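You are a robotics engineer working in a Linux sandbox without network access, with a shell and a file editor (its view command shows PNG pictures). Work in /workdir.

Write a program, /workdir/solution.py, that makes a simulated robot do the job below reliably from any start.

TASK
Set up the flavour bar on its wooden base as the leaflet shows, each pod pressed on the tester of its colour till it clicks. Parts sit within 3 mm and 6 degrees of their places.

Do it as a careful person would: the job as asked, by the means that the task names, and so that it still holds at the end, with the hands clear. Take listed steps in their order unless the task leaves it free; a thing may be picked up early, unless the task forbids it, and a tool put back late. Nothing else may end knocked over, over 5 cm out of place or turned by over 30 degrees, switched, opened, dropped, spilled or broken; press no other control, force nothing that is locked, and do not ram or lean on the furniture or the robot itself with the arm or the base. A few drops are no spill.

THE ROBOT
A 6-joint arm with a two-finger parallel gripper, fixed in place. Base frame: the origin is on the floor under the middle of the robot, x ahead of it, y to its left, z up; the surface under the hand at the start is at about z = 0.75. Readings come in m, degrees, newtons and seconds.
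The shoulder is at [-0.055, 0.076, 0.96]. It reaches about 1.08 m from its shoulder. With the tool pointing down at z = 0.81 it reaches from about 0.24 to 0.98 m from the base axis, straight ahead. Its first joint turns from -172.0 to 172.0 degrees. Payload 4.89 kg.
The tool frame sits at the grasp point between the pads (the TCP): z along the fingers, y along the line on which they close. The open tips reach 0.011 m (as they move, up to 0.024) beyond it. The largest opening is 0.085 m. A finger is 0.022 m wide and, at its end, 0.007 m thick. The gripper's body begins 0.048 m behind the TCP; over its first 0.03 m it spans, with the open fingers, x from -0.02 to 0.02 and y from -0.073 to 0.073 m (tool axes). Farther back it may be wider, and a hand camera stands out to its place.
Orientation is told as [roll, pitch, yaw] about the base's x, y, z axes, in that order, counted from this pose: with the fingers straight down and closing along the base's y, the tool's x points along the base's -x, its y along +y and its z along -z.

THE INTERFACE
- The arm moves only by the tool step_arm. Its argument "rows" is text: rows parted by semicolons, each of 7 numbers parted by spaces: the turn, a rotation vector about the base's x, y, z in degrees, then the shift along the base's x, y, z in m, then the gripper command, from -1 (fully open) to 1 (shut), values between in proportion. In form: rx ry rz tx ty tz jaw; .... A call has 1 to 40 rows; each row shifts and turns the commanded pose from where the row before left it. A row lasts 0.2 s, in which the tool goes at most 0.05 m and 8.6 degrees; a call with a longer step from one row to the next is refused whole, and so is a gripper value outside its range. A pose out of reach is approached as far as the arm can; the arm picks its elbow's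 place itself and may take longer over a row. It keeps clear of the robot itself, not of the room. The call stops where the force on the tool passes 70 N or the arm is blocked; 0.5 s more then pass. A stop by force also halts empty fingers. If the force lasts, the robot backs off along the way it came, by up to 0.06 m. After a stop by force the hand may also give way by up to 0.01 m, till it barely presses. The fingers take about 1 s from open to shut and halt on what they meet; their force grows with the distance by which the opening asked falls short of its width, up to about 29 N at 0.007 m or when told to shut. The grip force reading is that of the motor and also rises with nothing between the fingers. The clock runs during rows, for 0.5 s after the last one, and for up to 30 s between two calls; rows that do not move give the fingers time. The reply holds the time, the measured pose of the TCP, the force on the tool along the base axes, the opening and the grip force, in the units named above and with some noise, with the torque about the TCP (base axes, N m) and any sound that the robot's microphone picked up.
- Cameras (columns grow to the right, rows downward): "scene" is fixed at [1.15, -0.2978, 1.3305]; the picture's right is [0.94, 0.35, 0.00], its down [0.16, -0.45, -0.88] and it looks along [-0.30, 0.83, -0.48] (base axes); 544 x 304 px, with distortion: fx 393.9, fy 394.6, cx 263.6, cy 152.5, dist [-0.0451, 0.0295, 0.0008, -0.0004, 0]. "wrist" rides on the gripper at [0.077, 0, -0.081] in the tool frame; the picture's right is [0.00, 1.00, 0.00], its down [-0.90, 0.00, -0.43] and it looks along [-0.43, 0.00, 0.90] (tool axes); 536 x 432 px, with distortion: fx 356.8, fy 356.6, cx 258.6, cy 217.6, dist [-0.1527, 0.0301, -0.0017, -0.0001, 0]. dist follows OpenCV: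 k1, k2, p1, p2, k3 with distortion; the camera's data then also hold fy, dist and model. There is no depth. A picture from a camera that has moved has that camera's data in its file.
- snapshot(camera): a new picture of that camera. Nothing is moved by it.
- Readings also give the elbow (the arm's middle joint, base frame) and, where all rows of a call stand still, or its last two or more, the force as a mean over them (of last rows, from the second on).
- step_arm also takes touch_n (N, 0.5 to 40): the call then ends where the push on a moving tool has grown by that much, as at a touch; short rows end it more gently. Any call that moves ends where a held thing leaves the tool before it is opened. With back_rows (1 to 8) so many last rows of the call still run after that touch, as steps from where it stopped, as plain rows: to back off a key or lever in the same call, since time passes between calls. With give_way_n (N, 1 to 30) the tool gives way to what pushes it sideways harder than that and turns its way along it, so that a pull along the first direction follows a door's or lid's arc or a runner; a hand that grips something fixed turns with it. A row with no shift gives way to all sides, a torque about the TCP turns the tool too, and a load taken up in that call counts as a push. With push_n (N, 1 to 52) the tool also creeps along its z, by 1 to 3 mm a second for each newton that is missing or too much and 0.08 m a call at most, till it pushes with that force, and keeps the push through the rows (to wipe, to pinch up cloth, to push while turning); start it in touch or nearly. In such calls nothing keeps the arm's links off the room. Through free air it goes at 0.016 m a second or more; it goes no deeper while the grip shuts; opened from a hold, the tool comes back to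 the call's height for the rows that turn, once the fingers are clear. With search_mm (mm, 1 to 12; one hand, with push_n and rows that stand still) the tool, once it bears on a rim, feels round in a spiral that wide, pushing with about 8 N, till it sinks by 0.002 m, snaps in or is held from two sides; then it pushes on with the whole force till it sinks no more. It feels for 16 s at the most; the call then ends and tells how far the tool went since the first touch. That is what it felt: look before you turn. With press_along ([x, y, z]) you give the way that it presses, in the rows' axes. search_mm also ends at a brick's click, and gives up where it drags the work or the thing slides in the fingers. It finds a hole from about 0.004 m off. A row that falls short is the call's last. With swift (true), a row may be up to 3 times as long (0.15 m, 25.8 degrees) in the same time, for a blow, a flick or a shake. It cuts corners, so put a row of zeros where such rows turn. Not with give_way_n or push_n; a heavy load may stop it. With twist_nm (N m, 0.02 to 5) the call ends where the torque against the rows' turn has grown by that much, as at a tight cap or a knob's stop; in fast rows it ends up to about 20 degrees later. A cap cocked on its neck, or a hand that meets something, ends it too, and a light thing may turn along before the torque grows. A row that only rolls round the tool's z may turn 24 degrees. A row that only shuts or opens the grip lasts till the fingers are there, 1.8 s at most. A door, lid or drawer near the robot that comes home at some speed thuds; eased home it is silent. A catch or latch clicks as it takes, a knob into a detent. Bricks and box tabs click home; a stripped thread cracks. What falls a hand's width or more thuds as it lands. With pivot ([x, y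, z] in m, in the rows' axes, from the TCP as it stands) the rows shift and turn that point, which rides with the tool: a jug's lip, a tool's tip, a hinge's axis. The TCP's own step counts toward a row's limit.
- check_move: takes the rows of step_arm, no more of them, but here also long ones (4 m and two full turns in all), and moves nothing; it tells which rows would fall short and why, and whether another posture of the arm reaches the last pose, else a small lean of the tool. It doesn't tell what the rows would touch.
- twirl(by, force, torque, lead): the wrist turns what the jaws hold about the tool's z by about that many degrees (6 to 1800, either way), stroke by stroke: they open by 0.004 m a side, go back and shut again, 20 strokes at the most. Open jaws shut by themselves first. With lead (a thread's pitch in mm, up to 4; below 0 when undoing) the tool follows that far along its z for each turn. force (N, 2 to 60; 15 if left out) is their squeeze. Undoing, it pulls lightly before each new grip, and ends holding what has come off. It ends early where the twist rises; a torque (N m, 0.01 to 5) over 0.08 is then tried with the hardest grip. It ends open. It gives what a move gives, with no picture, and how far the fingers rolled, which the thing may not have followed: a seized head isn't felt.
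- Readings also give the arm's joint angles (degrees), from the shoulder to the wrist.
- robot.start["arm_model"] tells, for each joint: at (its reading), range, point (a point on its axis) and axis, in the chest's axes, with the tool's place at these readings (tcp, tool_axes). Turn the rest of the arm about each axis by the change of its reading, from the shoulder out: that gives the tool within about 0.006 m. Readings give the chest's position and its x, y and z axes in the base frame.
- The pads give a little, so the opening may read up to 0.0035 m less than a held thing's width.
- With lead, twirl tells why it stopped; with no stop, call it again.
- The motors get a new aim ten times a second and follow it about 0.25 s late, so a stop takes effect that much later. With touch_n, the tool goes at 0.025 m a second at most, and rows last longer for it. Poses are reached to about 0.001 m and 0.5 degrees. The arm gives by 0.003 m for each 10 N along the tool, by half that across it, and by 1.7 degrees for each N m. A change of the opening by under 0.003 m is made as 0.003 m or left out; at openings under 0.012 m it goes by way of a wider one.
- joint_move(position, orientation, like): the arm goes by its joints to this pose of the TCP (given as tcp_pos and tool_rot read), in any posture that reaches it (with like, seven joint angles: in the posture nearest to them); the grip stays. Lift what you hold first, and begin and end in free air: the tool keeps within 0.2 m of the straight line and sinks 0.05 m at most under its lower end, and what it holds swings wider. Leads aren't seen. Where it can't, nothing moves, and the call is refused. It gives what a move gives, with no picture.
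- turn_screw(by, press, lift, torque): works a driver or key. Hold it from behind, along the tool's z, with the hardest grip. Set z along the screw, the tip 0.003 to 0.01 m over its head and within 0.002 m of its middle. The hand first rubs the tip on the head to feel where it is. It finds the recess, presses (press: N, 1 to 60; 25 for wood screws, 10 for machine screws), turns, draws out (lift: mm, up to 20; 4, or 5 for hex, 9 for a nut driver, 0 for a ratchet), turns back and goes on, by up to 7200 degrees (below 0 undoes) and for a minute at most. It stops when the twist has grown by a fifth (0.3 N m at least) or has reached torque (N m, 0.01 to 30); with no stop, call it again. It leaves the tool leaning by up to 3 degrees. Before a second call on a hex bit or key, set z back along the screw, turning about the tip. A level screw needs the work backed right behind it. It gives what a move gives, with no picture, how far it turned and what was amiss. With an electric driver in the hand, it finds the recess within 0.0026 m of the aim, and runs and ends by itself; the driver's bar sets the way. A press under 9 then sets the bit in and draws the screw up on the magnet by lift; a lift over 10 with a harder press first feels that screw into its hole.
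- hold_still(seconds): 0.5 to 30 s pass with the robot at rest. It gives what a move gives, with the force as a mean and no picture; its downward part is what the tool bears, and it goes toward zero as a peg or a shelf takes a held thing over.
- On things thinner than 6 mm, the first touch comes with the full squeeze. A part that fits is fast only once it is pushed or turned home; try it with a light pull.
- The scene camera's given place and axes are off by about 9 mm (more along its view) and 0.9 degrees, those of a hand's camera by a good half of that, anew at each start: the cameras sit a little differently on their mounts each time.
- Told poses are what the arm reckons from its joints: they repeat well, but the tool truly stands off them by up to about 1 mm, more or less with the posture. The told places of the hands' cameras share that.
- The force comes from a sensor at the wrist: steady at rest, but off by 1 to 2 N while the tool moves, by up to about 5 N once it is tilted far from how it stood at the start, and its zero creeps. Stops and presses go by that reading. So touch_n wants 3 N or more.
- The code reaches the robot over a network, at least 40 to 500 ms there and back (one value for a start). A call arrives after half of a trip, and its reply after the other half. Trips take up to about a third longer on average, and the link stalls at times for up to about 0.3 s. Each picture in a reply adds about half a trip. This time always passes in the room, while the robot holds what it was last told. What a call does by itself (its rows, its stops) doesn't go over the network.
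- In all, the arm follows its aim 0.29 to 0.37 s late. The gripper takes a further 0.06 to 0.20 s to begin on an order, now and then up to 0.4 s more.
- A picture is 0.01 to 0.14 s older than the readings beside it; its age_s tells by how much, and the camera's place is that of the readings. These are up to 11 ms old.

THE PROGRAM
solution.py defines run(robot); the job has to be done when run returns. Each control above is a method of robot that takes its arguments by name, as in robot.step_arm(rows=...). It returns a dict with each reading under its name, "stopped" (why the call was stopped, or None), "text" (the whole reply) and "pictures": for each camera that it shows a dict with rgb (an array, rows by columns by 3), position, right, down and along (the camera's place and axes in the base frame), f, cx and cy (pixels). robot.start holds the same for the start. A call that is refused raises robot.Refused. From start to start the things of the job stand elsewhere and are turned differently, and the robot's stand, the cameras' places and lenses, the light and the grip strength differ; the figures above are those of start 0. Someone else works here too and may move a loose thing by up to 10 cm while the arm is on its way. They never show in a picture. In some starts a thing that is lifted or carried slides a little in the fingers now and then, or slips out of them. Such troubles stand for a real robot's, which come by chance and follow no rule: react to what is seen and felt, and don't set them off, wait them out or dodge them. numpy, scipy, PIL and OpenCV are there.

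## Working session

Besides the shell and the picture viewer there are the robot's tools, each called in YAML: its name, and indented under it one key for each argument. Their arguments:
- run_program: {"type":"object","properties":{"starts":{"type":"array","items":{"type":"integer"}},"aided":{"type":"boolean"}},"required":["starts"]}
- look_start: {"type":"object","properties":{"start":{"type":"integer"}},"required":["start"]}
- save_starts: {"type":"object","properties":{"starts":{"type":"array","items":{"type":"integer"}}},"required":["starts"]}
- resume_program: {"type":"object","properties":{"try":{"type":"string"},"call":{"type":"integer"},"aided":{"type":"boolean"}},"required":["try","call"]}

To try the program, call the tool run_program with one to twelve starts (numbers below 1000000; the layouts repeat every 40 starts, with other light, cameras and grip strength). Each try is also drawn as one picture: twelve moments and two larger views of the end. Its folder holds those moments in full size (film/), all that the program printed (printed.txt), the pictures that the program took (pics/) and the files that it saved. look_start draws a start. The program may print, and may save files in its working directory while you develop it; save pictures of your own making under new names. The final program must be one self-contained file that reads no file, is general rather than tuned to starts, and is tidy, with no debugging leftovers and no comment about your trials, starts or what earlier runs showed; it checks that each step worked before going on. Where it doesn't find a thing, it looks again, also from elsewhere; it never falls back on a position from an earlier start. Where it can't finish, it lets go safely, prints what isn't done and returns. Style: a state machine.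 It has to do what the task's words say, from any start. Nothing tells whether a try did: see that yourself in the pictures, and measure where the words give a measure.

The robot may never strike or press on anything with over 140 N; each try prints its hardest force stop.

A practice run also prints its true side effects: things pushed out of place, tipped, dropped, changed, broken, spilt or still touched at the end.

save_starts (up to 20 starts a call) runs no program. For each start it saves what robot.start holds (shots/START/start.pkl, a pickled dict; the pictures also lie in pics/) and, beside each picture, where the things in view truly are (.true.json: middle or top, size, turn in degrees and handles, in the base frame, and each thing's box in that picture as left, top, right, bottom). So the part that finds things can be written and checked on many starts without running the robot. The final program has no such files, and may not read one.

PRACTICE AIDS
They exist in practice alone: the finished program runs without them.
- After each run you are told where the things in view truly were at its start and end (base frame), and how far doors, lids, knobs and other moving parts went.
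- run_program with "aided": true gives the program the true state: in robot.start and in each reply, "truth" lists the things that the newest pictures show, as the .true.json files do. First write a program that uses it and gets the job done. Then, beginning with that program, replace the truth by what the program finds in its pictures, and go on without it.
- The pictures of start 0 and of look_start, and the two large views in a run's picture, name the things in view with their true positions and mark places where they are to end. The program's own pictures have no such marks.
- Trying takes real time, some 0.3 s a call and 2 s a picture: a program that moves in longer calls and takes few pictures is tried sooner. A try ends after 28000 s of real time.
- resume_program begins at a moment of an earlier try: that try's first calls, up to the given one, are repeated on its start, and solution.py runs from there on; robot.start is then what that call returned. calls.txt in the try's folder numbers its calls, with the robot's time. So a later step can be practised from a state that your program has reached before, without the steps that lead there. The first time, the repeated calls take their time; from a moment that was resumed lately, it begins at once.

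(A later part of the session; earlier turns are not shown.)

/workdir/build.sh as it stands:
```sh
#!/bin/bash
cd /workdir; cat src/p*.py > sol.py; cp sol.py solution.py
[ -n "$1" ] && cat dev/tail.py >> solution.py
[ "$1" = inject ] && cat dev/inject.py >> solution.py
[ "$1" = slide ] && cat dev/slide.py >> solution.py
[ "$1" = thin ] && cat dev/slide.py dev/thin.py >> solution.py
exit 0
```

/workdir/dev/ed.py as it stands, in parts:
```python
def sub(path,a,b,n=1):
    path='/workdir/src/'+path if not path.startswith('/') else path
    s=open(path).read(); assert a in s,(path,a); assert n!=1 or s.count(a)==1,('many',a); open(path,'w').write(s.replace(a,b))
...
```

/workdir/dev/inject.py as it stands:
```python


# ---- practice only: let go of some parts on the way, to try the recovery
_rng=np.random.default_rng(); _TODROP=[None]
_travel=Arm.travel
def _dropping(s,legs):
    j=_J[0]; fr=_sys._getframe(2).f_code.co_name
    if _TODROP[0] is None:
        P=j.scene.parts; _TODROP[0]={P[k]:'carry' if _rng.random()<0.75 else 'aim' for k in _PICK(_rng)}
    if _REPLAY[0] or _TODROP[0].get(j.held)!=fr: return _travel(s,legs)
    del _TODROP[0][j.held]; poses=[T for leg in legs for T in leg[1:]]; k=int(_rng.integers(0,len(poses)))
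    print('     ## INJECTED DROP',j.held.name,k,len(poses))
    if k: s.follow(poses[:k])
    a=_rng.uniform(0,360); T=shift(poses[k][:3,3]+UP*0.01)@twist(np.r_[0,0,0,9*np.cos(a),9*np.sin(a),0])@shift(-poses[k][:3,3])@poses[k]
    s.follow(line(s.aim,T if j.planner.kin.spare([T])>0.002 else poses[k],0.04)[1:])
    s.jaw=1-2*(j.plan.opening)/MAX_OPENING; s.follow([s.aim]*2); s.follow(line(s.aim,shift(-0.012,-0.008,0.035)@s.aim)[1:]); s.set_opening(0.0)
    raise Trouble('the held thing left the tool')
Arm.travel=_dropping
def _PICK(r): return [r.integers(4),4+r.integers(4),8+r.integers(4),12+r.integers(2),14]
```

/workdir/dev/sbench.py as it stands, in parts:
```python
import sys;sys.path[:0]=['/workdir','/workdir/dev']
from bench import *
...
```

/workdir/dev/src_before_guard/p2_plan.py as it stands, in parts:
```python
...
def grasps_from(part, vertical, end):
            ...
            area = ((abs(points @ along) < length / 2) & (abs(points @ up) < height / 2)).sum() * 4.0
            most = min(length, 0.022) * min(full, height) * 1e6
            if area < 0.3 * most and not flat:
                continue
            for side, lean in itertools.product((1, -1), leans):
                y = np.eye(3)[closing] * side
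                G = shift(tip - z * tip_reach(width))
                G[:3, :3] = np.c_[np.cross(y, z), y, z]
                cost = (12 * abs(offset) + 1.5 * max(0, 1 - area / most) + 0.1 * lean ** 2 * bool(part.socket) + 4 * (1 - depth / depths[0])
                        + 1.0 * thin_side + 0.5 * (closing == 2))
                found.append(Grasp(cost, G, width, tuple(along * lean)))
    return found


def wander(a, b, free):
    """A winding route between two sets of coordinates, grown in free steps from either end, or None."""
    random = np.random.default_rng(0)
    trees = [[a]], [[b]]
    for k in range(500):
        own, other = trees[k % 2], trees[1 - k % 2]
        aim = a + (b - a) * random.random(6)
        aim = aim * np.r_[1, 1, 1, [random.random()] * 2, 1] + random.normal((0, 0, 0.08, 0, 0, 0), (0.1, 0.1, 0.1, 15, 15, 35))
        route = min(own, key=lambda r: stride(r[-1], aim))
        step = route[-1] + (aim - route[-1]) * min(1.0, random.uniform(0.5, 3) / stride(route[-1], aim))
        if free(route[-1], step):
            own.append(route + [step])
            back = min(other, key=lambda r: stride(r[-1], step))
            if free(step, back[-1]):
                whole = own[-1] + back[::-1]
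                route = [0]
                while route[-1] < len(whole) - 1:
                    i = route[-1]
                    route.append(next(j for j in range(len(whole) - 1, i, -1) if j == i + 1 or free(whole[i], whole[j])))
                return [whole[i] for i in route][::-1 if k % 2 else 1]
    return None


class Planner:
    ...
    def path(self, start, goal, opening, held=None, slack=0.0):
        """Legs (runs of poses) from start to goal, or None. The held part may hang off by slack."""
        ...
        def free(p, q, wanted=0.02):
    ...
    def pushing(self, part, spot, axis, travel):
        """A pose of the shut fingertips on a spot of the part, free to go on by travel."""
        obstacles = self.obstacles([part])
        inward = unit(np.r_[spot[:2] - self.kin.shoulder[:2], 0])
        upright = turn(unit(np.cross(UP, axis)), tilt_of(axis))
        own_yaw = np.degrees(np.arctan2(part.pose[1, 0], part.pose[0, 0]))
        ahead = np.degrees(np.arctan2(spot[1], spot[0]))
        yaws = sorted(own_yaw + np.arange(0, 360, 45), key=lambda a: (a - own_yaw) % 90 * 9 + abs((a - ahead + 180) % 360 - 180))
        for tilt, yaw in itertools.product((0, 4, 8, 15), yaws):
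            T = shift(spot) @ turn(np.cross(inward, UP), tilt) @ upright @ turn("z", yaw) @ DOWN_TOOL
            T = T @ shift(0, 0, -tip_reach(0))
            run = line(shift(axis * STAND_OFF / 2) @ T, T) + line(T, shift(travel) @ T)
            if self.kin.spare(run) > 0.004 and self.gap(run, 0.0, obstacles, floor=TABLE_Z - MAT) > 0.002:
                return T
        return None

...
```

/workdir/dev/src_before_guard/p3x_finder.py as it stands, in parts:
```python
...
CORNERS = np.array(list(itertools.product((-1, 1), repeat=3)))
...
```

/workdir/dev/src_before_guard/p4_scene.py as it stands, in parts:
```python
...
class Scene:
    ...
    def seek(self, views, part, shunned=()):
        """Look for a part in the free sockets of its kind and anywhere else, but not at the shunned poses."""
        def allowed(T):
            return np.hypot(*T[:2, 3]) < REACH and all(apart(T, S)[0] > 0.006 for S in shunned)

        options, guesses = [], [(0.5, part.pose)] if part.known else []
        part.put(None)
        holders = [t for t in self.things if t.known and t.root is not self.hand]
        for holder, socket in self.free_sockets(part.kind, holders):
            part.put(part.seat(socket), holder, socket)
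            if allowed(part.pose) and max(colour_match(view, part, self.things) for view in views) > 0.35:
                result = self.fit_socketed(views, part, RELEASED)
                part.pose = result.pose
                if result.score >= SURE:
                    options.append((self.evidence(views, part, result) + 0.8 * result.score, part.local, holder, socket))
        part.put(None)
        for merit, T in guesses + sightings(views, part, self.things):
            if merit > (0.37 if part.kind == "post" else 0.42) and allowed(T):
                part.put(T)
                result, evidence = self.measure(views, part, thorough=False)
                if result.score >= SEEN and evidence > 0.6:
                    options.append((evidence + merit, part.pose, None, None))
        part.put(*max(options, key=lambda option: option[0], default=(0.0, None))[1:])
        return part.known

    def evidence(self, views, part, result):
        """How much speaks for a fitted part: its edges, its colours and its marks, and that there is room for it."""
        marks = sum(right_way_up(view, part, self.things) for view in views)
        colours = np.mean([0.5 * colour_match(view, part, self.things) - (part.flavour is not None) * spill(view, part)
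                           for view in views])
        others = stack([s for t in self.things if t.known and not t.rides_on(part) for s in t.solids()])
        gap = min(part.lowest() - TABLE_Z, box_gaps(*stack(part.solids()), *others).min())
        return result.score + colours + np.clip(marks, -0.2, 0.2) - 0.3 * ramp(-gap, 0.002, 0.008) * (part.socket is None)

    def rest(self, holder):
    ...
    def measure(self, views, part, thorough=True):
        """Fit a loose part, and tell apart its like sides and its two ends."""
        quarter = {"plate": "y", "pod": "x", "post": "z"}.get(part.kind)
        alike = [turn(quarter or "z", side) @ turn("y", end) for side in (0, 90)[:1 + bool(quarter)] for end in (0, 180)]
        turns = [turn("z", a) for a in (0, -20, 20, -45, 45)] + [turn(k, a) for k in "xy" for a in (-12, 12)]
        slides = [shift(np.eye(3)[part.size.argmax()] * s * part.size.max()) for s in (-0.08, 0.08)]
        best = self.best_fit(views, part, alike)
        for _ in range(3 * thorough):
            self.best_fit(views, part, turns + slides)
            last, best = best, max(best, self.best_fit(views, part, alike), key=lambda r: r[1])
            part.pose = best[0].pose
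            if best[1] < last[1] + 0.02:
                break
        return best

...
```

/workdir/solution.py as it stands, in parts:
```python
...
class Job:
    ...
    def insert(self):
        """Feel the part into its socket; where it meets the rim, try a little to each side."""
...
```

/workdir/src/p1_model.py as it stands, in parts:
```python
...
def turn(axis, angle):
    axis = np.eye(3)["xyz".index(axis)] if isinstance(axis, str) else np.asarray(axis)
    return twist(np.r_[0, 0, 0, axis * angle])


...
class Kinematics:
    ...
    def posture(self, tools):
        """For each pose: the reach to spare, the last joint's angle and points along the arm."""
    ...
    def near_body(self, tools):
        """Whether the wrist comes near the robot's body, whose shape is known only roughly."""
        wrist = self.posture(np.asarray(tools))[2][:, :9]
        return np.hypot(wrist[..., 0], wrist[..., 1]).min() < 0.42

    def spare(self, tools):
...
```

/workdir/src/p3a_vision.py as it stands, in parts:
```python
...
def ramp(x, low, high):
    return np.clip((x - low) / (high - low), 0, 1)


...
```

```bash
cd /workdir; sed -n 1,425p src/p3a_vision.py
```

```text
# ------------------------------------------------------------------ vision

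HUES = {"menthol": (210, 0.72), "cherry": (14, 0.8), "vanilla": (-80, 0.75),
        "tobacco": (-38, 0.33), "wood": (-54, 0.3)}  # direction and length of the chroma
GROOVES = [(x, 0.0, 0.0775, 0.007, 0.005) for x in (-0.0055, 0.0055)]
MARKS = {"plate": (1, 0.009), "tester": (1, 0.006), "post": (0, 0.058), "header": (1, -0.023)}  # face, height
STRIPE_SIZE = (0.1495, 0.005)

Edges = namedtuple("Edges", "points outward along looks weights")
Fit = namedtuple("Fit", "pose score count")


def ramp(x, low, high):
    return np.clip((x - low) / (high - low), 0, 1)


def chroma(rgb):
    logs = np.log(np.maximum(rgb, 0) + 0.05)
    return logs[..., 0] - logs[..., 1], logs[..., 2] - logs[..., 1]


def likeness(rgb, look):
    """How much colours look like a material, from 0 to 1. The table top is (1, 1, 1)."""
    u, v = chroma(rgb)
    light = rgb.mean(-1)
    if look == "flavour":
        return np.max([likeness(rgb, f) for f in FLAVOURS], 0)
    if look in HUES:
        hue, length = HUES[look]
        off = abs((np.degrees(np.arctan2(v, u)) - hue + 180) % 360 - 180)
        return ramp(np.hypot(u, v), 0.3 * length, length) * ramp(off, 38, 16)
    if look == "black":
        return ramp(rgb.max(-1), 0.55, 0.28)
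    neutral = ramp(np.hypot(u, v), 0.4, 0.2)
    if look in ("grey", "metal"):  # metal may mirror the lamps
        return neutral * np.maximum(ramp(light, 0.95, 0.72), 0.6 * (look == "metal")) * ramp(light, 0.1, 0.22)
    return neutral * ramp(light, 0.35, 0.7)


def contrast(a, b):
    """How much two colours differ, in all and in tint alone, and how bright they are."""
    scale = np.maximum(a, b).max(-1) + 0.1
    tint = np.hypot(*np.subtract(chroma(a), chroma(b)))
    return np.hypot(np.linalg.norm(a - b, axis=-1) / scale, 0.7 * tint), tint, scale


class Lens:
    """What stays the same from picture to picture: the camera's mount and its white."""

    def __init__(self):
        self.mount = np.zeros(6)
        self.white = None


class View:
    """One picture, with its camera and the hand as it stood."""

    def __init__(self, picture, lens, tool, opening):
        self.lens, self.tool, self.opening = lens, tool, opening
        axes = np.array([picture[k] for k in ("right", "down", "along", "position")], float)
        self.told = rigid(np.vstack([axes.T, (0, 0, 0, 1)]))
        self.focal = np.array([picture["f"], picture.get("fy", picture["f"])])
        self.centre = np.array([picture["cx"], picture["cy"]])
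        self.distortion = np.array(picture.get("dist", np.zeros(5)), float)
        raw = np.asarray(picture["rgb"], np.float32)
        self.shape = np.array(raw.shape[1::-1])
        pixels = raw[::4, ::4].reshape(-1, 3) + 1
        light = pixels.mean(1)
        bright = pixels[(light >= np.median(light)) & (pixels.max(1) < 254)]
        if lens.white is None:
            lens.white = np.median(bright / bright.mean(1, keepdims=True), 0)
        neutral = np.hypot(*chroma(pixels / lens.white / 150)) < 0.25
        level = np.percentile(light[neutral] if neutral.any() else light, 75)
        self.rgb = (raw / (lens.white * level)).astype(np.float32)
        grain = np.sqrt(abs(cv2.cornerMinEigenVal(np.log(self.rgb.mean(-1) + 0.05), 5)))
        self.grain = cv2.GaussianBlur(grain, (0, 0), 1)
        self.smooth = ramp(cv2.erode(self.grain, np.ones((11, 11))), 0.05, 0.025)  # not amid the mat's weave

    @property
    def pose(self):
        return self.told @ twist(self.lens.mount)

    def project(self, points, camera=None):
        q = apply(inv(self.pose if camera is None else camera), points)
        xy = np.clip(q[..., :2] / np.maximum(q[..., 2:], 1e-3), -1.3, 1.3)
        x, y = xy[..., 0], xy[..., 1]
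        k1, k2, p1, p2, k3 = self.distortion
        r2 = x * x + y * y
        radial = 1 + r2 * (k1 + r2 * (k2 + r2 * k3))
        bent = np.stack([x * radial + 2 * p1 * x * y + p2 * (r2 + 2 * x * x),
                         y * radial + 2 * p2 * x * y + p1 * (r2 + 2 * y * y)], -1)
        return bent * self.focal + self.centre

    def within(self, pixels, border=4):
        return ((pixels > border) & (pixels < self.shape - 1 - border)).all(-1)

    def sample(self, pixels, image=None):
        pixels = pixels.astype(np.float32)
        return cv2.remap(self.rgb if image is None else image, pixels[..., 0], pixels[..., 1],
                         cv2.INTER_CUBIC, borderMode=cv2.BORDER_REPLICATE)

    def hand(self, grown=0.0012):
        """The fingers' boxes, a little larger than they are except between the pads."""
        return [(self.tool @ shift(0, np.sign(T[1, 3]) * grown, 0) @ T, half + grown)
                for T, half in hand_solids(self.opening)[:8]]

    def hidden(self, points, solids):
        """Which of the points lie behind one of the boxes."""
        T, half = stack(solids)
        if not len(T):
            return np.zeros(len(points), bool)
        start = np.einsum("pmi,mij->pmj", points[:, None] - T[:, :3, 3], T[:, :3, :3])
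        ray = np.einsum("pi,mij->pmj", self.pose[:3, 3] - points, T[:, :3, :3]) + 1e-12
        a, b = (-half - start) / ray, (half - start) / ray
        enter, leave = np.minimum(a, b).max(-1), np.maximum(a, b).min(-1)
        return ((enter < leave) & (leave > 0) & (enter < 1)).any(1)

    def cover(self, solids):
        """The pixels that the boxes take up."""
        mask = np.zeros(self.shape[::-1], np.uint8)
        grid = np.array(list(itertools.product(np.linspace(-1, 1, 3), repeat=3)))
        for T, half in solids:
            points = apply(T, grid * half)
            if apply(inv(self.pose), points)[:, 2].min() > 0.01:
                cv2.fillConvexPoly(mask, cv2.convexHull(np.rint(self.project(points)).astype(np.int32)), 1)
        return mask

    def ground(self, xs, ys, z, blind=None):
        """The picture laid out on a level plane, and where that is truly seen."""
        gx, gy = np.meshgrid(xs, ys)
        pixels = self.project(np.stack([gx, gy, np.full_like(gx, z)], -1))
        blind = self.cover(self.hand()) if blind is None else blind
        return self.sample(pixels), self.within(pixels, 1) & (self.sample(pixels, blind) == 0)


def outline(thing, things, eye, spacing):
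    """Points on the thing's outline and on the rims of its open holes, in its own frame."""
    rows = []

    def add(middle, length, out, along, look, weight):
        n = int(np.clip(length / spacing, 1, 24))
        rows.extend((middle + ((k + 0.5) / n - 0.5) * length * along, out, along, look, weight * max(1, 4 / n))
                    for k in range(n))

    axes = np.eye(3)
    edge_on = thing.thin and thing.root.kind == "hand"  # then only its corners tell how it is held
    for b in thing.boxes:
        inner = b.size / 2 - b.radius
        for k, s, t in itertools.product(range(3), (-1, 1), (-1, 1)):
            i, j = (k + 1) % 3, (k + 2) % 3
            corner = b.centre + s * inner[i] * axes[i] + t * inner[j] * axes[j]
            to_eye = eye - corner
            facing = np.array([s * to_eye[i], t * to_eye[j]]) / np.linalg.norm(to_eye)
            length = max(2 * inner[k] - 0.0015, 0.001)
            out = unit(np.cross(axes[k], to_eye))
            out = out * np.sign(out @ (s * axes[i] + t * axes[j]))
            if facing.prod() < 0:
                vague = (thing.kind in HOLDERS and corner[2] < b.centre[2]) or (edge_on and k != 1)
                add(corner + b.radius * out, length, out, axes[k], b.look, 0.3 if vague else 1.0)
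            elif facing.min() > 0.15 and (b.size[k] < 0.005 or (b.look == "metal" and thing.holder is None)):
                add(corner, length, out, axes[k], "crease", 0.7)
    if thing.kind == "header" and thing.socket is None and abs(unit(eye)[1]) > 0.25:
        middle = np.array([0, np.sign(eye[1]) * thing.size[1] / 2, MARKS["header"][1]])
        for k, s in itertools.product((0, 1), (-1, 1)):
            out, along = s * axes[2 * k], axes[2 - 2 * k]
            add(middle + out * STRIPE_SIZE[k] / 2, STRIPE_SIZE[1 - k] - 0.003, out, along, "flavour", 1.0)
    taken = [t.socket for t in things if t.holder is thing]
    holes = [(s.x, s.y, s.z) + s.mouth for s in thing.sockets
             if s not in taken and (s.z == 0 or s.kind == "pod")]
    for x, y, z, *size in holes + (GROOVES if thing.kind == "post" else []):
        for k, s in itertools.product((0, 1), (-1, 1)):
            rim = np.array([x, y, z]) + s * size[1 - k] / 2 * axes[1 - k]
            if eye[2] - z > 0.25 * np.linalg.norm(eye - rim):
                near = (eye - rim)[1 - k] * s > 0
                weight = (1.0 if near else 0.6) * min(1.0, max(size[k] / spacing, 2) / 4)
                add(rim, size[k] - 0.002, s * axes[1 - k], axes[k], "hole", weight)
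    return rows


def edges_of(view, thing, things):
    """The visible edge points of a thing and of all that rides on it, in the thing's frame."""
    eye = view.pose[:3, 3]
    present = [t for t in things if t.known]
    parts = [[] for _ in Edges._fields]
    for member in (t for t in present if t.rides_on(thing)):
        T = member.pose
        rows = outline(member, present, apply(inv(T), eye), 0.005 if member.kind in HOLDERS else 0.0025)
        if not rows:
            continue
        points, outward, along, looks, weights = (np.array(c) for c in zip(*rows))
        world = apply(T, points)
        beside = world + 0.001 * outward @ T[:3, :3].T
        others = [(P, half - 0.0003) for t in present if t is not member for P, half in t.solids()]
        own = [(P, half - 0.6 * b.radius - 0.0003) for (P, half), b in zip(member.solids(), member.boxes)]
        seen = (view.within(view.project(world)) & ~view.hidden(world, others + own)
                & ~view.hidden(beside, view.hand() + others))
        rel = inv(thing.pose) @ T
        columns = (apply(rel, points), outward @ rel[:3, :3].T, along @ rel[:3, :3].T, looks,
                   weights * (1.0 if member is thing else 0.5))
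        for part, column in zip(parts, columns):
            part.append(column[seen])
    return Edges(*(np.concatenate(p) for p in parts)) if parts[0] else None


class Profiles:
    """The picture across each predicted edge point: how edge-like it is at each offset."""

    STEP = 0.5

    def __init__(self, view, edges, T, reach):
        self.view, self.edges = view, edges
        world = apply(T, edges.points)
        self.pixels = view.project(world)
        tangent = unit(view.project(world + 1e-3 * edges.along @ T[:3, :3].T) - self.pixels)
        self.normals = np.c_[-tangent[:, 1], tangent[:, 0]]
        out = view.project(world + 1e-3 * edges.outward @ T[:3, :3].T) - self.pixels
        self.normals *= np.where((out * self.normals).sum(1) < 0, -1, 1)[:, None]
        steps = np.arange(-np.ceil(reach) - 2.5, np.ceil(reach) + 2.6, self.STEP)
        spots = self.pixels[:, None] + self.normals[:, None] * steps[:, None]
        colours = np.maximum(sum(view.sample(spots + k * tangent[:, None]) for k in (-1, 0, 1)) / 3, 0)
        inner = (colours[:, :-10] + colours[:, 1:-9] + colours[:, 2:-8] + colours[:, 3:-7]) / 4
        outer = (colours[:, 10:] + colours[:, 9:-1] + colours[:, 8:-2] + colours[:, 7:-3]) / 4
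        self.offsets = steps[5:-5]
        step, tint, scale = contrast(inner, outer)
        self.response = np.zeros_like(step)
        self.blends = np.zeros(len(step))  # how much the thing's own colour goes on beyond the edge
        for look in set(edges.looks):
            k = edges.looks == look
            strength, fitting = step[k], 1.0
            if look == "hole":
                strength = np.maximum((outer[k] - inner[k]).sum(-1), 0) / 1.7 / scale[k]
            elif look == "crease":
                fitting = ramp(tint[k], 0.8, 0.4)
            else:
                within, beyond = likeness(inner[k], look), likeness(outer[k], look)
                fitting = (0.08 + 0.92 * within) * (1 - 0.4 * beyond)
                if look in ("metal", "white"):
                    fitting *= 0.15 + 0.85 * np.clip(view.sample(spots[k, 5:-5], view.smooth), 0, 1)
                if look in ("grey", "metal", "white"):
                    self.blends[k] = np.minimum(within, beyond)[:, len(self.offsets) // 2]
            self.response[k] = fitting * strength ** 2 / (strength ** 2 + 0.18 ** 2) * (0.8 + 0.2 * strength)
        self.slack = np.maximum(1.0, 0.0005 * view.focal[0] / np.linalg.norm(world - view.pose[:3, 3], axis=1))
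        # Lenses blur in linear light, so that is where the true edge is steepest.
        linear = colours ** 2.2
        self.slope = np.linalg.norm((linear[:, 6:-4] - linear[:, 4:-6]) / (linear.mean(1, keepdims=True) + 0.02), axis=-1)

    def misfit(self, T, spots, camera=None):
        pixels = self.view.project(apply(T, self.edges.points), camera)
        return ((pixels - spots) * self.normals).sum(1)

    def locate(self, width):
        """The best edge near each point: its pixel, and how much to trust it."""
        rows = np.arange(len(self.pixels))
        peak = (self.response * np.exp(-0.5 * (self.offsets / width) ** 2)).argmax(1)
        index = np.arange(len(self.offsets))
        near = abs(index - peak[:, None]) <= 3
        j = np.clip((self.slope * near).argmax(1), 1, len(index) - 2)
        a, b, c = (self.slope[rows, j + k] for k in (-1, 0, 1))
        summit = (b >= a) & (b >= c)
        offset = self.offsets[j] + summit * self.STEP * (a - c) / (2 * (a - 2 * b + c) - 1e-9)
        return self.pixels + self.normals * offset[:, None], self.response[rows, peak] * summit, offset


def fit(views, thing, things, spread, frame=None):
    """Fit a thing's pose to pictures. spread is how far off it may be, along and about frame's axes."""
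    start, kept = thing.pose, thing.local
    frame = start if frame is None else frame
    spread = np.array(spread, float)
    random = np.random.default_rng(0)

    def posed(x):
        return frame @ twist(x * spread) @ inv(frame) @ start

    def profiles(x, reach):
        thing.pose = T = posed(x)
        found = [(v, edges_of(v, thing, things)) for v in views]
        thing.local = kept
        found = [Profiles(v, e, T, reach) for v, e in found if e is not None and len(e.points)]
        slopes = [np.stack([p.misfit(posed(x + 0.01 * d), p.pixels) / 0.01 for d in np.eye(6)], 1)
                  for p in found]
        return found, np.concatenate(slopes + [np.zeros((0, 6))])

    x = np.zeros(6)
    found, J = profiles(x, 1)
    if len(J) < 8:
        return Fit(start, 0.0, len(J))
    scatter = np.percentile(np.linalg.norm(J, axis=1), 90)
    for share in [s for s in (1.0, 0.35, 0.12) if s * scatter > 0.7]:
        found, J = profiles(x, min(3 * share * scatter, 45) + 2)
        if len(J) < 8:
            break
        response = np.concatenate([p.response * p.edges.weights[:, None] for p in found]).astype(np.float32)
        blur = max(1.0, 0.35 * share * scatter)
        response = cv2.dilate(response, np.ones((1, 2 * int(blur) + 1), np.uint8))
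        response = cv2.GaussianBlur(response, (0, 1), blur)
        steps = np.r_[np.zeros((1, 6)), random.normal(size=(2500, 6)) * share * 1.2]
        for narrow in (0.3, 0.1, None):
            index = np.rint(steps @ J.T / Profiles.STEP).astype(int) + response.shape[1] // 2
            scores = response[np.arange(len(J)), np.clip(index, 0, response.shape[1] - 1)].mean(1)
            steps = steps[np.argsort(-scores + 0.004 * ((x + steps) ** 2).sum(1))[:10]]
            if narrow:
                steps = np.r_[steps, np.repeat(steps, 80, 0) + random.normal(size=(800, 6)) * share * narrow]
        x = x + steps[0]
    for width in (2.0, 1.3, 1.0):
        found, J = profiles(x, 2 * width + 1)
        if len(J) < 8:
            return Fit(start, 0.0, len(J))
        trust, offset = (np.concatenate(c) for c in zip(*(p.locate(width)[1:] for p in found)))
        weights = np.concatenate([p.edges.weights for p in found])
        step = np.zeros(6)
        for _ in range(8):
            w = weights * trust / (1 + ((offset - J @ step) / (0.6 * width)) ** 2) ** 2
            information = J.T @ (J * w[:, None]) + np.eye(6)
            step = np.linalg.solve(information, J.T @ (w * offset) - x)
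        x = x + step
    slack, blends = (np.concatenate(c) for c in zip(*((p.slack, p.blends) for p in found)))
    agrees = ramp(trust, 0.07, 0.27) * ramp(abs(offset - J @ step) / slack, 1.6, 0.8)
    return Fit(posed(x), float(agrees @ weights / ((1 - 0.5 * blends * (1 - agrees)) @ weights)), len(J))


def colour_match(view, thing, things):
    """How well the thing's visible faces show their colours, from 0 to 1."""
    solids = [(P, half - 0.0003) for t in things if t.known for P, half in t.solids()] + view.hand()
    shown, seen = Counter(), Counter()
    for b in thing.boxes:
        eye = apply(inv(thing.pose), view.pose[:3, 3]) - b.centre
        points, weights = [], []
        for k, u, v in itertools.product(range(3), np.linspace(-0.85, 0.85, 7), np.linspace(-0.7, 0.7, 5)):
            points.append(b.centre + np.roll([np.sign(eye[k]), u, v], k) * b.size / 2)
            weights.append(b.size.prod() * max(0.0, abs(eye[k]) / b.size[k] - 0.5))
        world = apply(thing.pose, points)
        pixels = view.project(world)
        visible = np.array(weights) * (view.within(pixels) & ~view.hidden(world, solids))
        shown[b.look] += likeness(view.sample(pixels[None])[0], b.look) @ visible
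        seen[b.look] += visible.sum() + 0.1 * sum(weights)
    own, *others = (float(shown[look] / seen[look]) for look in seen)
    return own * min([1.0] + [0.4 + match for match in others])


def spill(view, thing):
    """How much of the thing's colour shows just outside its outline, from 0 to 1."""
    inside = view.cover(thing.solids())
    ring = cv2.dilate(inside, np.ones((13, 13))) > cv2.dilate(inside, np.ones((4, 4)))
    return float(likeness(view.rgb[ring], thing.boxes[0].look).mean()) if ring.any() else 0.0


def end_doubt(view, part, T):
    """For a flat part seen edge on: 0 if its rim runs evenly up to its outer corner and ends there, else up to 2."""
    corners = view.project(apply(T, np.array(list(itertools.product((-1, 1), (0,), (-1, 1)))) * part.size / 2))
    end, inner = corners[corners[:, 1].argsort()[:2]]
    if not view.within(end, 8):
        return 0.0
    steps = np.arange(-4, np.clip(0.6 * np.linalg.norm(inner - end), 4, 40), 2)[:, None]
    colours = np.maximum(view.sample(end + steps * unit(inner - end) + [[(k, 0)] for k in (-1, 0, 1)]).mean(0), 0)
    jumps = contrast(colours[:-2], colours[2:])[0]
    return float(ramp(jumps[1], 0.15, 0.05) + ramp(jumps[3:].max(initial=0), 0.12, 0.25))


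def calibrate(views, poses, base, things):
    """Find the camera's mount and the base's pose from views in which the base was fitted."""
    lens = views[0].lens
    cameras = [v.pose for v in views]
    for width in (1.5, 1.0):
        sightings = []
        for view, T in zip(views, poses):
            base.pose = T
            p = Profiles(view, edges_of(view, base, things), T, 4)
            spots, trust, _ = p.locate(width)
            sightings.append((p, spots, np.sqrt(trust * p.edges.weights)))
        start = base.pose
        scale = np.array([0.004] * 3 + [0.6] * 3 + [0.02] * 3 + [3.0] * 3)

        def residuals(x):
            T = start @ twist(x[6:] * scale[6:])
            mount = twist(x[:6] * scale[:6])
            rows = [p.misfit(T, spots, p.view.told @ mount) * w for p, spots, w in sightings]
            return np.concatenate(rows + [x, [(T[2, 3] - TABLE_Z - 0.0255) / 0.002]])

        x = least_squares(residuals, np.r_[lens.mount / scale[:6], np.zeros(6)]).x
        x = least_squares(residuals, x, loss="soft_l1", f_scale=0.4).x
        lens.mount, base.pose = x[:6] * scale[:6], start @ twist(x[6:] * scale[6:])
        poses = [v.pose @ inv(camera) @ T for v, camera, T in zip(views, cameras, poses)]
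        cameras = [v.pose for v in views]
    return poses


def template(holder, things, rest):
    """Where, seen from above, which material should and should not be: rows of (points, look, weight)."""
    top = holder.boxes[0]
    grid = np.array(list(itertools.product(np.linspace(-1, 1, 10), np.linspace(-1, 1, 10), [0])))
    border = grid[abs(grid).max(1) == 1]
    rows = [(grid * 0.4 * top.size + top.centre * (1, 1, 0), top.look, 1.0),
            (border * (top.size / 2 + 0.012) + top.centre * (1, 1, 0), top.look, -0.7)]
    riders = [t for t in things if t is not holder and t.known and t.rides_on(holder)]
    coloured = [t for t in riders if t.boxes[0].look in FLAVOURS + ("flavour",)]
    for t in coloured:
        points = [(x * t.size[0], 0, z * t.size[2]) for x in (-0.3, 0, 0.3) for z in (0, 0.2, 0.4)]
        rows.append((apply(inv(holder.pose) @ t.pose, points), t.boxes[0].look, 1.5 / max(len(coloured), 3)))
    empty = [s for s in holder.sockets if s.z == 0 and s not in [t.socket for t in riders]]
    for s in empty:
        rows.append(([(s.x + x * s.mouth[0], s.y, 0) for x in (-0.3, 0, 0.3)], "hole", 1.2 / max(len(empty), 6)))
    return [(apply(rest, points), look, weight) for points, look, weight in rows]


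def candidates(view, holder, things, rest, centre, radius, count=3):
    """The likeliest poses of the base or a rack near a point; rest is its pose at the origin, unturned."""
    cell = 0.003
    rows = template(holder, things, rest)
    pad = int(max(np.linalg.norm(p[:, :2], axis=1).max() for p, _, _ in rows) / cell) + 2
    n = 2 * int(radius / cell) + 1
    ticks = (np.arange(n + 2 * pad) - pad - n // 2) * cell
    blind = view.cover(view.hand() + [s for t in things if t.known and not t.rides_on(holder) for s in t.solids()])
    planes, maps = {}, {}

    def layer(look, level):
        if level not in planes:
            planes[level] = view.ground(centre[0] + ticks, centre[1] + ticks, level * 0.004, blind)
        if (look, level) not in maps:
            rgb, seen = planes[level]
            if look == "hole":
                light = rgb.mean(-1)
                value = ramp(light / (cv2.morphologyEx(light, cv2.MORPH_CLOSE, np.ones((9, 9))) + 0.02), 0.85, 0.5)
            else:
                value = likeness(rgb, look)
            maps[look, level] = cv2.GaussianBlur(np.where(seen, value, 0.25).astype(np.float32), (0, 0), 0.8)
```

```bash
cd /workdir; cat src/p3x_finder.py
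```

```text
# ------------------------------------------------------------------ finding a loose part

CORNERS = np.array(list(itertools.product((-1, 1), repeat=3)))
BOX_EDGES = np.array([(i, j) for i, j in itertools.combinations(range(8), 2) if (CORNERS[i] != CORNERS[j]).sum() == 1])
STRIPE = np.array([[(end * x, 0.0019, end * MARKS["header"][1]) for x in np.linspace(0.069, -0.069, 12)]
                   for end in (1, -1)])  # the flavours' colours along the header, upright and upside down
NEUTRAL = 0.3  # the worth of a spot that is hidden, or that shows a known thing


class Clues:
    """A picture without its distortion, as maps of what speaks for a missing part."""

    TURNS = 16

    def __init__(self, view, part, things):
        self.view, self.eye, self.look = view, view.pose[:3, 3], part.boxes[0].look
        self.centres = np.array([b.centre - part.boxes[0].centre for b in part.boxes])
        self.halves = np.array([b.size / 2 - 0.2 * b.radius for b in part.boxes])
        K = np.eye(3)
        K[[0, 1], [0, 1]], K[:2, 2] = view.focal, view.centre
        self.matrix = K @ view.pose[:3, :3].T
        self.rgb = np.maximum(cv2.undistort(view.rgb, K, view.distortion), 0)
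        self.depth, alike, explained = self.render(things)
        self.colour = likeness(self.rgb, self.look).astype(np.float32)
        self.fillings = np.array([likeness(self.rgb, b.look) for b in part.boxes])
        vivid = self.rgb ** 1.6  # a narrow stripe pales in the blur
        self.flavours = np.array([likeness(vivid, f) for f in FLAVOURS]) if part.kind == "header" else None
        grain, smooth = (cv2.undistort(image, K, view.distortion) for image in (view.grain, view.smooth))
        if self.look == "metal":
            self.fillings *= ramp(cv2.erode(grain, np.ones((3, 3))), 0.07, 0.025)
        else:
            self.fillings[0][alike] *= NEUTRAL
        if part.flavour:
            smooth = 1.0
        ys, xs = np.mgrid[-6:7, -6:7]
        sides = []
        for angle in np.arange(self.TURNS) * 2 * np.pi / self.TURNS:
            c, s = np.cos(angle), np.sin(angle)
            kernel = np.exp(-0.5 * ((xs * c + ys * s - 1.8) / 0.6) ** 2 - 0.5 * ((ys * c - xs * s) / 2.5) ** 2)
            side = cv2.filter2D(self.rgb, -1, (kernel / kernel.sum()).astype(np.float32))
            sides.append((side, likeness(side, self.look)))
        edges, faint = [], 0.1 if self.look == "metal" else 0.18
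        for (outer, beyond), (inner, within) in zip(sides, sides[self.TURNS // 2:] + sides):
            strength = contrast(inner, outer)[0]
            strength = np.maximum(1.3 * strength - cv2.GaussianBlur(strength, (0, 0), 4), 0)  # not shade or weave
            worth = (0.08 + 0.92 * within) * (1 - faint * beyond) * strength ** 2 / (strength ** 2 + faint ** 2)
            worth = np.minimum(worth * (0.15 + 0.85 * smooth), np.where(explained, NEUTRAL, 1)).astype(np.float32)
            edges.append(cv2.GaussianBlur(cv2.dilate(worth, np.ones((2, 2))) / 2 + worth / 2, (0, 0), 0.8))
        self.edges = np.array(edges)

    def project(self, points):
        """Pixels and depths."""
        q = (points - self.eye) @ self.matrix.T
        return q[..., :2] / np.maximum(q[..., 2:], 1e-3), q[..., 2]

    def rays(self, pixels):
        return np.concatenate([pixels, np.ones_like(pixels[..., :1])], -1) @ np.linalg.inv(self.matrix).T

    def render(self, things):
        """For each pixel: the depth of the known thing there, if it looks like the part, if it has an edge."""
        known = [t for t in things if t.known]
        solids = [(T, half, b.look) for t in known for (T, half), b in zip(t.solids(), t.boxes)]
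        solids += [(t.pose @ shift(s.x, s.y, s.z), np.r_[s.mouth, 0.001] / 2, "hole")
                   for t in known for s in t.sockets if s.z < 0.1]
        solids += [(T, half, "hole") for T, half in self.view.hand(0.002)]
        depth, faces = np.full(self.rgb.shape[:2], 9.0), np.zeros(self.rgb.shape[:2], np.uint16)
        for n, (T, half, _) in enumerate(solids):
            corners, distances = self.project(apply(T, CORNERS * half))
            if distances.min() < 0.01:
                continue
            hull = cv2.convexHull(np.rint(corners).astype(np.int32))
            ys, xs = np.nonzero(cv2.fillConvexPoly(np.zeros(faces.shape, np.uint8), hull, 1))
            start, ray = apply(inv(T), self.eye), self.rays(np.c_[xs, ys]) @ T[:3, :3] + 1e-12
            enter = np.minimum((-half - start) / ray, (half - start) / ray)
            front = enter.max(1) < depth[ys, xs]
            depth[ys[front], xs[front]] = enter.max(1)[front]
            faces[ys[front], xs[front]] = 3 * (n + 1) + enter.argmax(1)[front]
        looks = np.array([""] + [look.replace("wood", "tobacco") for _, _, look in solids])
        alike, holes = ((looks == look).astype(np.uint8)[faces // 3] for look in (self.look, "hole"))
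        near = np.ones((3, 3))
        edges = holes + (cv2.morphologyEx(faces, cv2.MORPH_GRADIENT, near) > 0)
        return depth, cv2.dilate(alike, near) > 0, cv2.dilate(edges, near) > 0

    def read(self, maps, layers, pixels, depths):
        x, y = (np.clip(np.rint(pixels[..., k]), 0, self.view.shape[k] - 1).astype(int) for k in (0, 1))
        return np.where(self.view.within(pixels) & (depths < self.depth[y, x] + 0.006), maps[layers, y, x], NEUTRAL)

    def along(self, ends, depths, inside):
        """The mean worth of stretches of outline, given a pixel on the inner side of each."""
        way = ends[..., 1, :] - ends[..., 0, :]
        normals = way[..., ::-1] * (1, -1)
        normals *= np.sign(((ends[..., 0, :] - inside) * normals).sum(-1, keepdims=True))
        turns = np.rint(np.arctan2(normals[..., 1:], normals[..., :1]) * self.TURNS / (2 * np.pi)).astype(int)
        t = np.linspace(0.1, 0.9, 6)
        return self.read(self.edges, turns % self.TURNS, ends[..., :1, :] + t[:, None] * way[..., None, :],
                         depths[..., :1] + t * np.diff(depths)).mean(-1)

    def either_side(self, ends, depths):
        across = (ends[..., 1, :] - ends[..., 0, :])[..., ::-1] * (1, -1)
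        return np.maximum(*(self.along(ends, depths, ends[..., 0, :] + k * across) for k in (1, -1)))

    def lines(self):
        """The straight edges that may belong to the part, by their two ends."""
        detector = cv2.createLineSegmentDetector(cv2.LSD_REFINE_STD)
        found = [detector.detect(np.clip(image, 0, 255).astype(np.uint8))[0]
                 for image in (230 + 110 * np.log(self.rgb.mean(-1) + 0.08), 100 * self.colour)]
        ends = np.concatenate([f.reshape(-1, 2, 2) for f in found if f is not None] + [np.zeros((0, 2, 2))])
        length = np.linalg.norm(ends[:, 1] - ends[:, 0], axis=1)
        merit = (self.either_side(ends, np.zeros((len(ends), 2))) - NEUTRAL) * np.sqrt(length) * (length > 7)
        return ends[np.argsort(-merit)[:min(150, (merit > 0).sum())]]

    def merit(self, poses):
        """How well the part would suit the picture with its main box at each of the poses."""
        R, middle, half = poses[:, :3, :3], poses[:, :3, 3], self.halves[0]
        corners, depths = self.project(middle[:, None] + (CORNERS * half) @ R.transpose(0, 2, 1))
        eye = np.einsum("ni,nij->nj", self.eye - middle, R)
        borders = (CORNERS[BOX_EDGES].sum(1) / 2 * eye[:, None] > half).sum(-1) == 1
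        chosen = np.argsort(~borders, axis=1)[:, :6]
        rows = np.arange(len(poses))[:, None]
        ends, end_depths = (a[rows[..., None], BOX_EDGES[chosen]] for a in (corners, depths))
        weights = borders[rows, chosen] * np.sqrt(np.linalg.norm(ends[:, :, 1] - ends[:, :, 0], axis=-1)) + 1e-6
        rim = (self.along(ends, end_depths, corners.mean(1, keepdims=True)) * weights).sum(1) / weights.sum(1)
        spots = np.concatenate([CORNERS * half * 0.3] + [c + CORNERS * h * 0.7 for c, h in zip(self.centres, self.halves)])
        pixels, depths = self.project(middle[:, None] + spots @ R.transpose(0, 2, 1))
        rays, fronts = (spots - eye[:, None]).transpose(2, 0, 1) + 1e-12, []
        for centre, size in zip(self.centres, self.halves):
            a, b = ((centre + k * size - eye).T[..., None] / rays for k in (-1, 1))
            enter = np.minimum(a, b).max(0)
            fronts.append(np.where(enter < np.maximum(a, b).min(0), enter, 9.0))
        filled = self.read(self.fillings, np.argmin(fronts, 0), pixels, depths * np.min(fronts, 0)).mean(1)
        if self.flavours is not None:
            return 0.5 * rim + 0.12 * filled + 0.38 * self.striped(poses, eye)
        share = 0.3 if len(fronts) == 1 else 0.55
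        return (1 - share) * rim + share * filled

    def striped(self, poses, eye):
        """How well the header's stripe shows on the face that is turned to the eye."""
        facing = poses[:, :3, :3] * np.c_[np.sign(eye[:, [1, 1]]), np.ones(len(eye))][:, None]
        pixels, depths = self.project(poses[:, None, None, :3, 3] + STRIPE @ facing.transpose(0, 2, 1)[:, None])
        shown = self.read(self.flavours, np.arange(12) // 3, pixels, depths).mean(-1).max(-1)
        return NEUTRAL + (shown - NEUTRAL) * ramp(abs(unit(eye)[:, 1]), 0.1, 0.3)


def space_lines(clues, longest):
    """Edges that the pictures agree on, by their two ends in space."""
    lines = [c.lines() for c in clues]
    found = []
    for (a, seen_a), (b, seen_b) in itertools.permutations(zip(clues, lines), 2):
        rays, sight = a.rays(seen_a), b.rays(seen_b)
        planes = np.cross(sight[:, 0], sight[:, 1])
        reach = (planes @ (b.eye - a.eye))[None, :, None] / (np.einsum("aek,bk->abe", rays, planes) + 1e-12)
        ends = a.eye + reach[..., None] * rays[:, None]
        way = seen_b[:, 1] - seen_b[:, 0]
        share = ((b.project(ends)[0] - seen_b[:, :1]) * way[:, None]).sum(-1) / (way ** 2).sum(-1)[:, None]
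        overlap = np.minimum(share.max(-1), 1) - np.maximum(share.min(-1), 0)
        length = np.linalg.norm(ends[:, :, 1] - ends[:, :, 0], axis=-1)
        found.append(ends[(overlap > 0.5 * np.maximum(np.ptp(share, axis=-1), 0.6)) & (length < 1.1 * longest)
                          & (abs(ends[..., 2] - TABLE_Z - 0.1) < 0.106).all(-1)])
    ends = np.concatenate(found)
    length = np.linalg.norm(ends[:, 1] - ends[:, 0], axis=1)
    merit = (np.mean([c.either_side(*c.project(ends)) for c in clues], 0) - NEUTRAL) * np.sqrt(length)
    return ends[np.argsort(-merit)[:120]]


def boxes_along(ends, half):
    """The poses in which a box has one of its edges on a line."""
    poses = []
    length, middle = np.linalg.norm(ends[1] - ends[0]), ends.mean(0)
    rolls = np.radians(np.arange(0, 360, 10))[:, None]
    for k, sign in itertools.product(np.nonzero(2 * half > max(0.85 * length, 0.008))[0], (1, -1)):
        way = sign * unit(ends[1] - ends[0])
        level = unit(np.cross(way, UP + 1e-6))
        first = level * np.cos(rolls) + np.cross(way, level) * np.sin(rolls)
        R = np.roll(np.stack([way + 0 * first, first, np.cross(way, first)], -1), k, -1)
        spare = half[k] - length / 2
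        for slide in (0, spare, -spare) if spare > 0.002 else (0,):
            T = np.tile(np.eye(4), (len(R), 1, 1))
            T[:, :3, :3], T[:, :3, 3] = R, middle + slide * way - R @ (half * (np.arange(3) != k))
            poses.append(T)
    return poses


def sightings(views, part, things, count=10):
    """The likeliest poses of a loose part, however it stands, lies or leans."""
    clues = [Clues(view, part, things) for view in views]
    half = clues[0].halves[0]
    holders = [t.solids()[0] for t in things if t.kind in HOLDERS and t.known]
    random = np.random.default_rng(0)

    def merit(poses):
        corners = poses[:, None, :3, 3] + np.r_[CORNERS * half, [(0, 0, 0)]] @ poses[:, :3, :3].transpose(0, 2, 1)
        gap = corners[..., 2].min(1) - TABLE_Z - MAT / 2
        for T, size in holders:
            local = apply(inv(T), corners)
            local[..., :2] = abs(local[..., :2])
            gap = np.minimum(gap, (local - size).max(-1).min(-1))
        return np.mean([c.merit(poses) for c in clues], 0) - 0.15 * ramp(abs(gap), 0.003, 0.014)

    def distinct(poses, merits, most):
        """The best poses, no two alike and not too many in one place."""
        kept, outlines = [], np.zeros((0, 8, 3))
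        for k in np.argsort(-merits)[:6000]:
            corners = apply(poses[k], CORNERS * half)
            offsets = np.linalg.norm(outlines[:, :, None] - corners, axis=-1).min(1).max(1)
            if (offsets > 0.005).all() and (offsets < 0.02 + 1.5 * half.max()).sum() < 0.3 * most:
                kept.append(k)
                outlines = np.r_[outlines, [corners]]
            if len(kept) == most:
                break
        return poses[kept], merits[kept]

    seeds = [T for ends in space_lines(clues, 2 * half.max()) for T in boxes_along(ends, half)]
    if not seeds:
        return []
    poses = np.concatenate(seeds)
    poses = poses[poses[:, 2, 3] - abs(poses[:, 2, :3]) @ half > TABLE_Z - 0.008]
    poses, _ = distinct(poses, merit(poses), 60)
    arms = np.hypot(np.roll(half, 1), np.roll(half, 2))
    for size in (0.003, 0.002, 0.0015, 0.001, 0.001, 0.0007, 0.0005):
        steps = random.normal(size=(60, 6)) * size * (random.random((60, 6)) < 0.5) * np.r_[1, 1, 1, np.degrees(1 / arms)]
        trials = poses[:, None] @ np.array([np.eye(4)] + [twist(s) for s in steps])
        merits = merit(trials.reshape(-1, 4, 4)).reshape(len(poses), -1)
        poses, merits = trials[np.arange(len(poses)), merits.argmax(1)], merits.max(1)
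    return [(m, T @ shift(-part.boxes[0].centre)) for T, m in zip(*distinct(poses, merits, count))]


def right_way_up(view, part, things):
    """Above zero if the part's print or groove shows where it should, below if at the other end."""
    if part.kind not in MARKS:
        return 0.0
    face, height = MARKS[part.kind]
    eye = apply(inv(part.pose), view.pose[:3, 3])
    points = np.zeros((2, 31, 3))
    points[..., face] = np.sign(eye[face]) * part.size[face] / 2
    points[..., 1 - face] = np.linspace(-0.33, 0.33, 31) * part.size[1 - face]
    points[..., 2] = [[height], [-height]]
    world = apply(part.pose, points)
    pixels = view.project(world)
    others = [s for t in things if t.known and t is not part for s in t.solids()]
    seen = view.within(pixels).all(0) & ~view.hidden(world.reshape(-1, 3), others + view.hand()).reshape(2, -1).any(0)
    if seen.mean() < 0.6:
        return 0.0
    marked, plain = np.log(np.maximum(view.sample(pixels)[:, seen], 0) + 0.1).std(1).mean(-1)
    return float((marked - plain) * ramp(abs(unit(eye)[face]), 0.2, 0.5))
```

```bash
cd /workdir; cat > /tmp/e.py <<'E'
import sys; sys.path.insert(0,'/workdir/dev')
from ed import *
sub('p2_plan.py','''                cost = (12 * abs(offset) + 1.5 * max(0, 1 - area / most) + 0.1 * lean ** 2 * bool(part.socket) + 4 * (1 - depth / depths[0])
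                        + 1.0 * thin_side + 0.5 * (closing == 2))
''','''                cost = (12 * abs(offset) + 1.5 * max(0, 1 - area / most) + 0.1 * lean ** 2 * bool(part.socket)
                        + 4 * (1 - depth / depths[0]) + 1.0 * thin_side + 0.5 * (closing == 2))
''')
sub('p2_plan.py','''        aim = a + (b - a) * random.random(6)
        aim = aim * np.r_[1, 1, 1, [random.random()] * 2, 1] + random.normal((0, 0, 0.08, 0, 0, 0), (0.1, 0.1, 0.1, 15, 15, 35))
''','''        aim = (a + (b - a) * random.random(6)) * np.r_[1, 1, 1, [random.random()] * 2, 1]
        aim += random.normal((0, 0, 0.08, 0, 0, 0), (0.1, 0.1, 0.1, 15, 15, 35))
''')
sub('p2_plan.py','''                    route.append(next(j for j in range(len(whole) - 1, i, -1) if j == i + 1 or free(whole[i], whole[j])))
''','''                    farthest = (j for j in range(len(whole) - 1, i + 1, -1) if free(whole[i], whole[j]))
                    route.append(next(farthest, i + 1))
''')
sub('p2_plan.py','''        yaws = sorted(own_yaw + np.arange(0, 360, 45), key=lambda a: (a - own_yaw) % 90 * 9 + abs((a - ahead + 180) % 360 - 180))
''','''        yaws = sorted(own_yaw + np.arange(0, 360, 45),
                      key=lambda a: (a - own_yaw) % 90 * 9 + abs((a - ahead + 180) % 360 - 180))
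''')
sub('p3a_vision.py','''        self.slope = np.linalg.norm((linear[:, 6:-4] - linear[:, 4:-6]) / (linear.mean(1, keepdims=True) + 0.02), axis=-1)
''','''        rise = (linear[:, 6:-4] - linear[:, 4:-6]) / (linear.mean(1, keepdims=True) + 0.02)
        self.slope = np.linalg.norm(rise, axis=-1)
''')
sub('p3x_finder.py','''        spots = np.concatenate([CORNERS * half * 0.3] + [c + CORNERS * h * 0.7 for c, h in zip(self.centres, self.halves)])
''','''        spots = np.concatenate([CORNERS * half * 0.3]
                               + [c + CORNERS * h * 0.7 for c, h in zip(self.centres, self.halves)])
''')
sub('p3x_finder.py','''    arms = np.hypot(np.roll(half, 1), np.roll(half, 2))
''','''    scales = np.r_[1, 1, 1, np.degrees(1 / np.hypot(np.roll(half, 1), np.roll(half, 2)))]
''')
sub('p3x_finder.py',''' * np.r_[1, 1, 1, np.degrees(1 / arms)]''',''' * scales''')
sub('p4_scene.py','''                    options.append((self.evidence(views, part, result) + 0.8 * result.score, part.local, holder, socket))
''','''                    merit = self.evidence(views, part, result) + 0.8 * result.score
                    options.append((merit, part.local, holder, socket))
''')
sub('p4_scene.py','''        return result.score + colours + np.clip(marks, -0.2, 0.2) - 0.3 * ramp(-gap, 0.002, 0.008) * (part.socket is None)
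''','''        overlap = ramp(-gap, 0.002, 0.008) * (part.socket is None)
        return result.score + colours + np.clip(marks, -0.2, 0.2) - 0.3 * overlap
''')
sub('p4_scene.py','''        alike = [turn(quarter or "z", side) @ turn("y", end) for side in (0, 90)[:1 + bool(quarter)] for end in (0, 180)]
''','''        sides = [np.eye(4)] + ([turn(quarter, 90)] if quarter else [])
        alike = [side @ turn("y", end) for side in sides for end in (0, 180)]
''')
sub('p1_model.py','''        wrist = self.posture(np.asarray(tools))[2][:, :9]
        return np.hypot(wrist[..., 0], wrist[..., 1]).min() < 0.42
''','''        wrist = self.posture(np.asarray(tools))[2][:, :9]  # the points up to the forearm's end
        return np.hypot(wrist[..., 0], wrist[..., 1]).min() < 0.42
''')
E
python /tmp/e.py; ./build.sh; awk 'length>120{print FILENAME": "FNR}' solution.py; python -c "import solution"; grep -n -B3 -A1 "^# ------" solution.py | grep -v "^--" | head -50; tail -c 200 solution.py; export OMP_NUM_THREADS=1; python dev/plantest.py 3 17; cp solution.py dev/sol_v034.py
```

```text
13-from scipy.optimize import least_squares
14-from scipy.spatial.transform import Rotation
15-
16:# ------------------------------------------------------------------ poses
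17-
79-    return np.degrees(np.arccos(np.clip(direction[2], -1, 1)))
80-
81-
82:# ------------------------------------------------------------------ the kit
83-
176-        return min(P[2, 3] - abs(P[2, :3]) @ half for P, half in self.solids(T))
177-
178-
179:# ------------------------------------------------------------------ the robot's body
180-
294-        return spare.min()
295-
296-
297:# ------------------------------------------------------------------ planning
298-
683-                tool = self.pushing(part, behind, UP, move + way * 0.008)
684-                from_behind += [Nudge(tool, move + way * 0.008, False)] * (tool is not None)
685-        return [ways for ways in (from_above, from_behind) if ways]
686:# ------------------------------------------------------------------ vision
687-
1147-    return cells[best], float(room[best])
1148-
1149-
1150:# ------------------------------------------------------------------ finding a loose part
1151-
1394-    return float((marked - plain) * ramp(abs(unit(eye)[face]), 0.2, 0.5))
1395-
1396-
1397:# ------------------------------------------------------------------ knowing where things are
1398-
1651-        return best.score >= 0.27 or options[0][1].count < 12
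1652-
1653-
1654:# ------------------------------------------------------------------ moving
1655-
1740-        return View(picture, lens, self.pose, self.opening)
1741-
1742-
1743:# ------------------------------------------------------------------ the job
1744-
lf.doubt(part)
        return self.next_part

    def retire(self):
        if self.scene.base.known:
            self.look_at(self.scene.base.pose[:3, 3], 0.4)


def run(robot):
    Job(robot).run()
3 14s tpod:44/45(5) |mpod:10/10T(11) 54/35(4) |cpod:0/0T(9) 54/35(4) 
17 12s mpod:10/10T(10) 54/35(4) |cpod:14/10T(11) 54/35(4) 
```

```bash
cd /workdir; printf '\n\n' >> src/p2_plan.py; ./build.sh; python -c "import solution"; cp solution.py dev/sol_v034.py; sed -n 683,690p solution.py
```

```text
                tool = self.pushing(part, behind, UP, move + way * 0.008)
                from_behind += [Nudge(tool, move + way * 0.008, False)] * (tool is not None)
        return [ways for ways in (from_above, from_behind) if ways]


# ------------------------------------------------------------------ vision

HUES = {"menthol": (210, 0.72), "cherry": (14, 0.8), "vanilla": (-80, 0.75),
```

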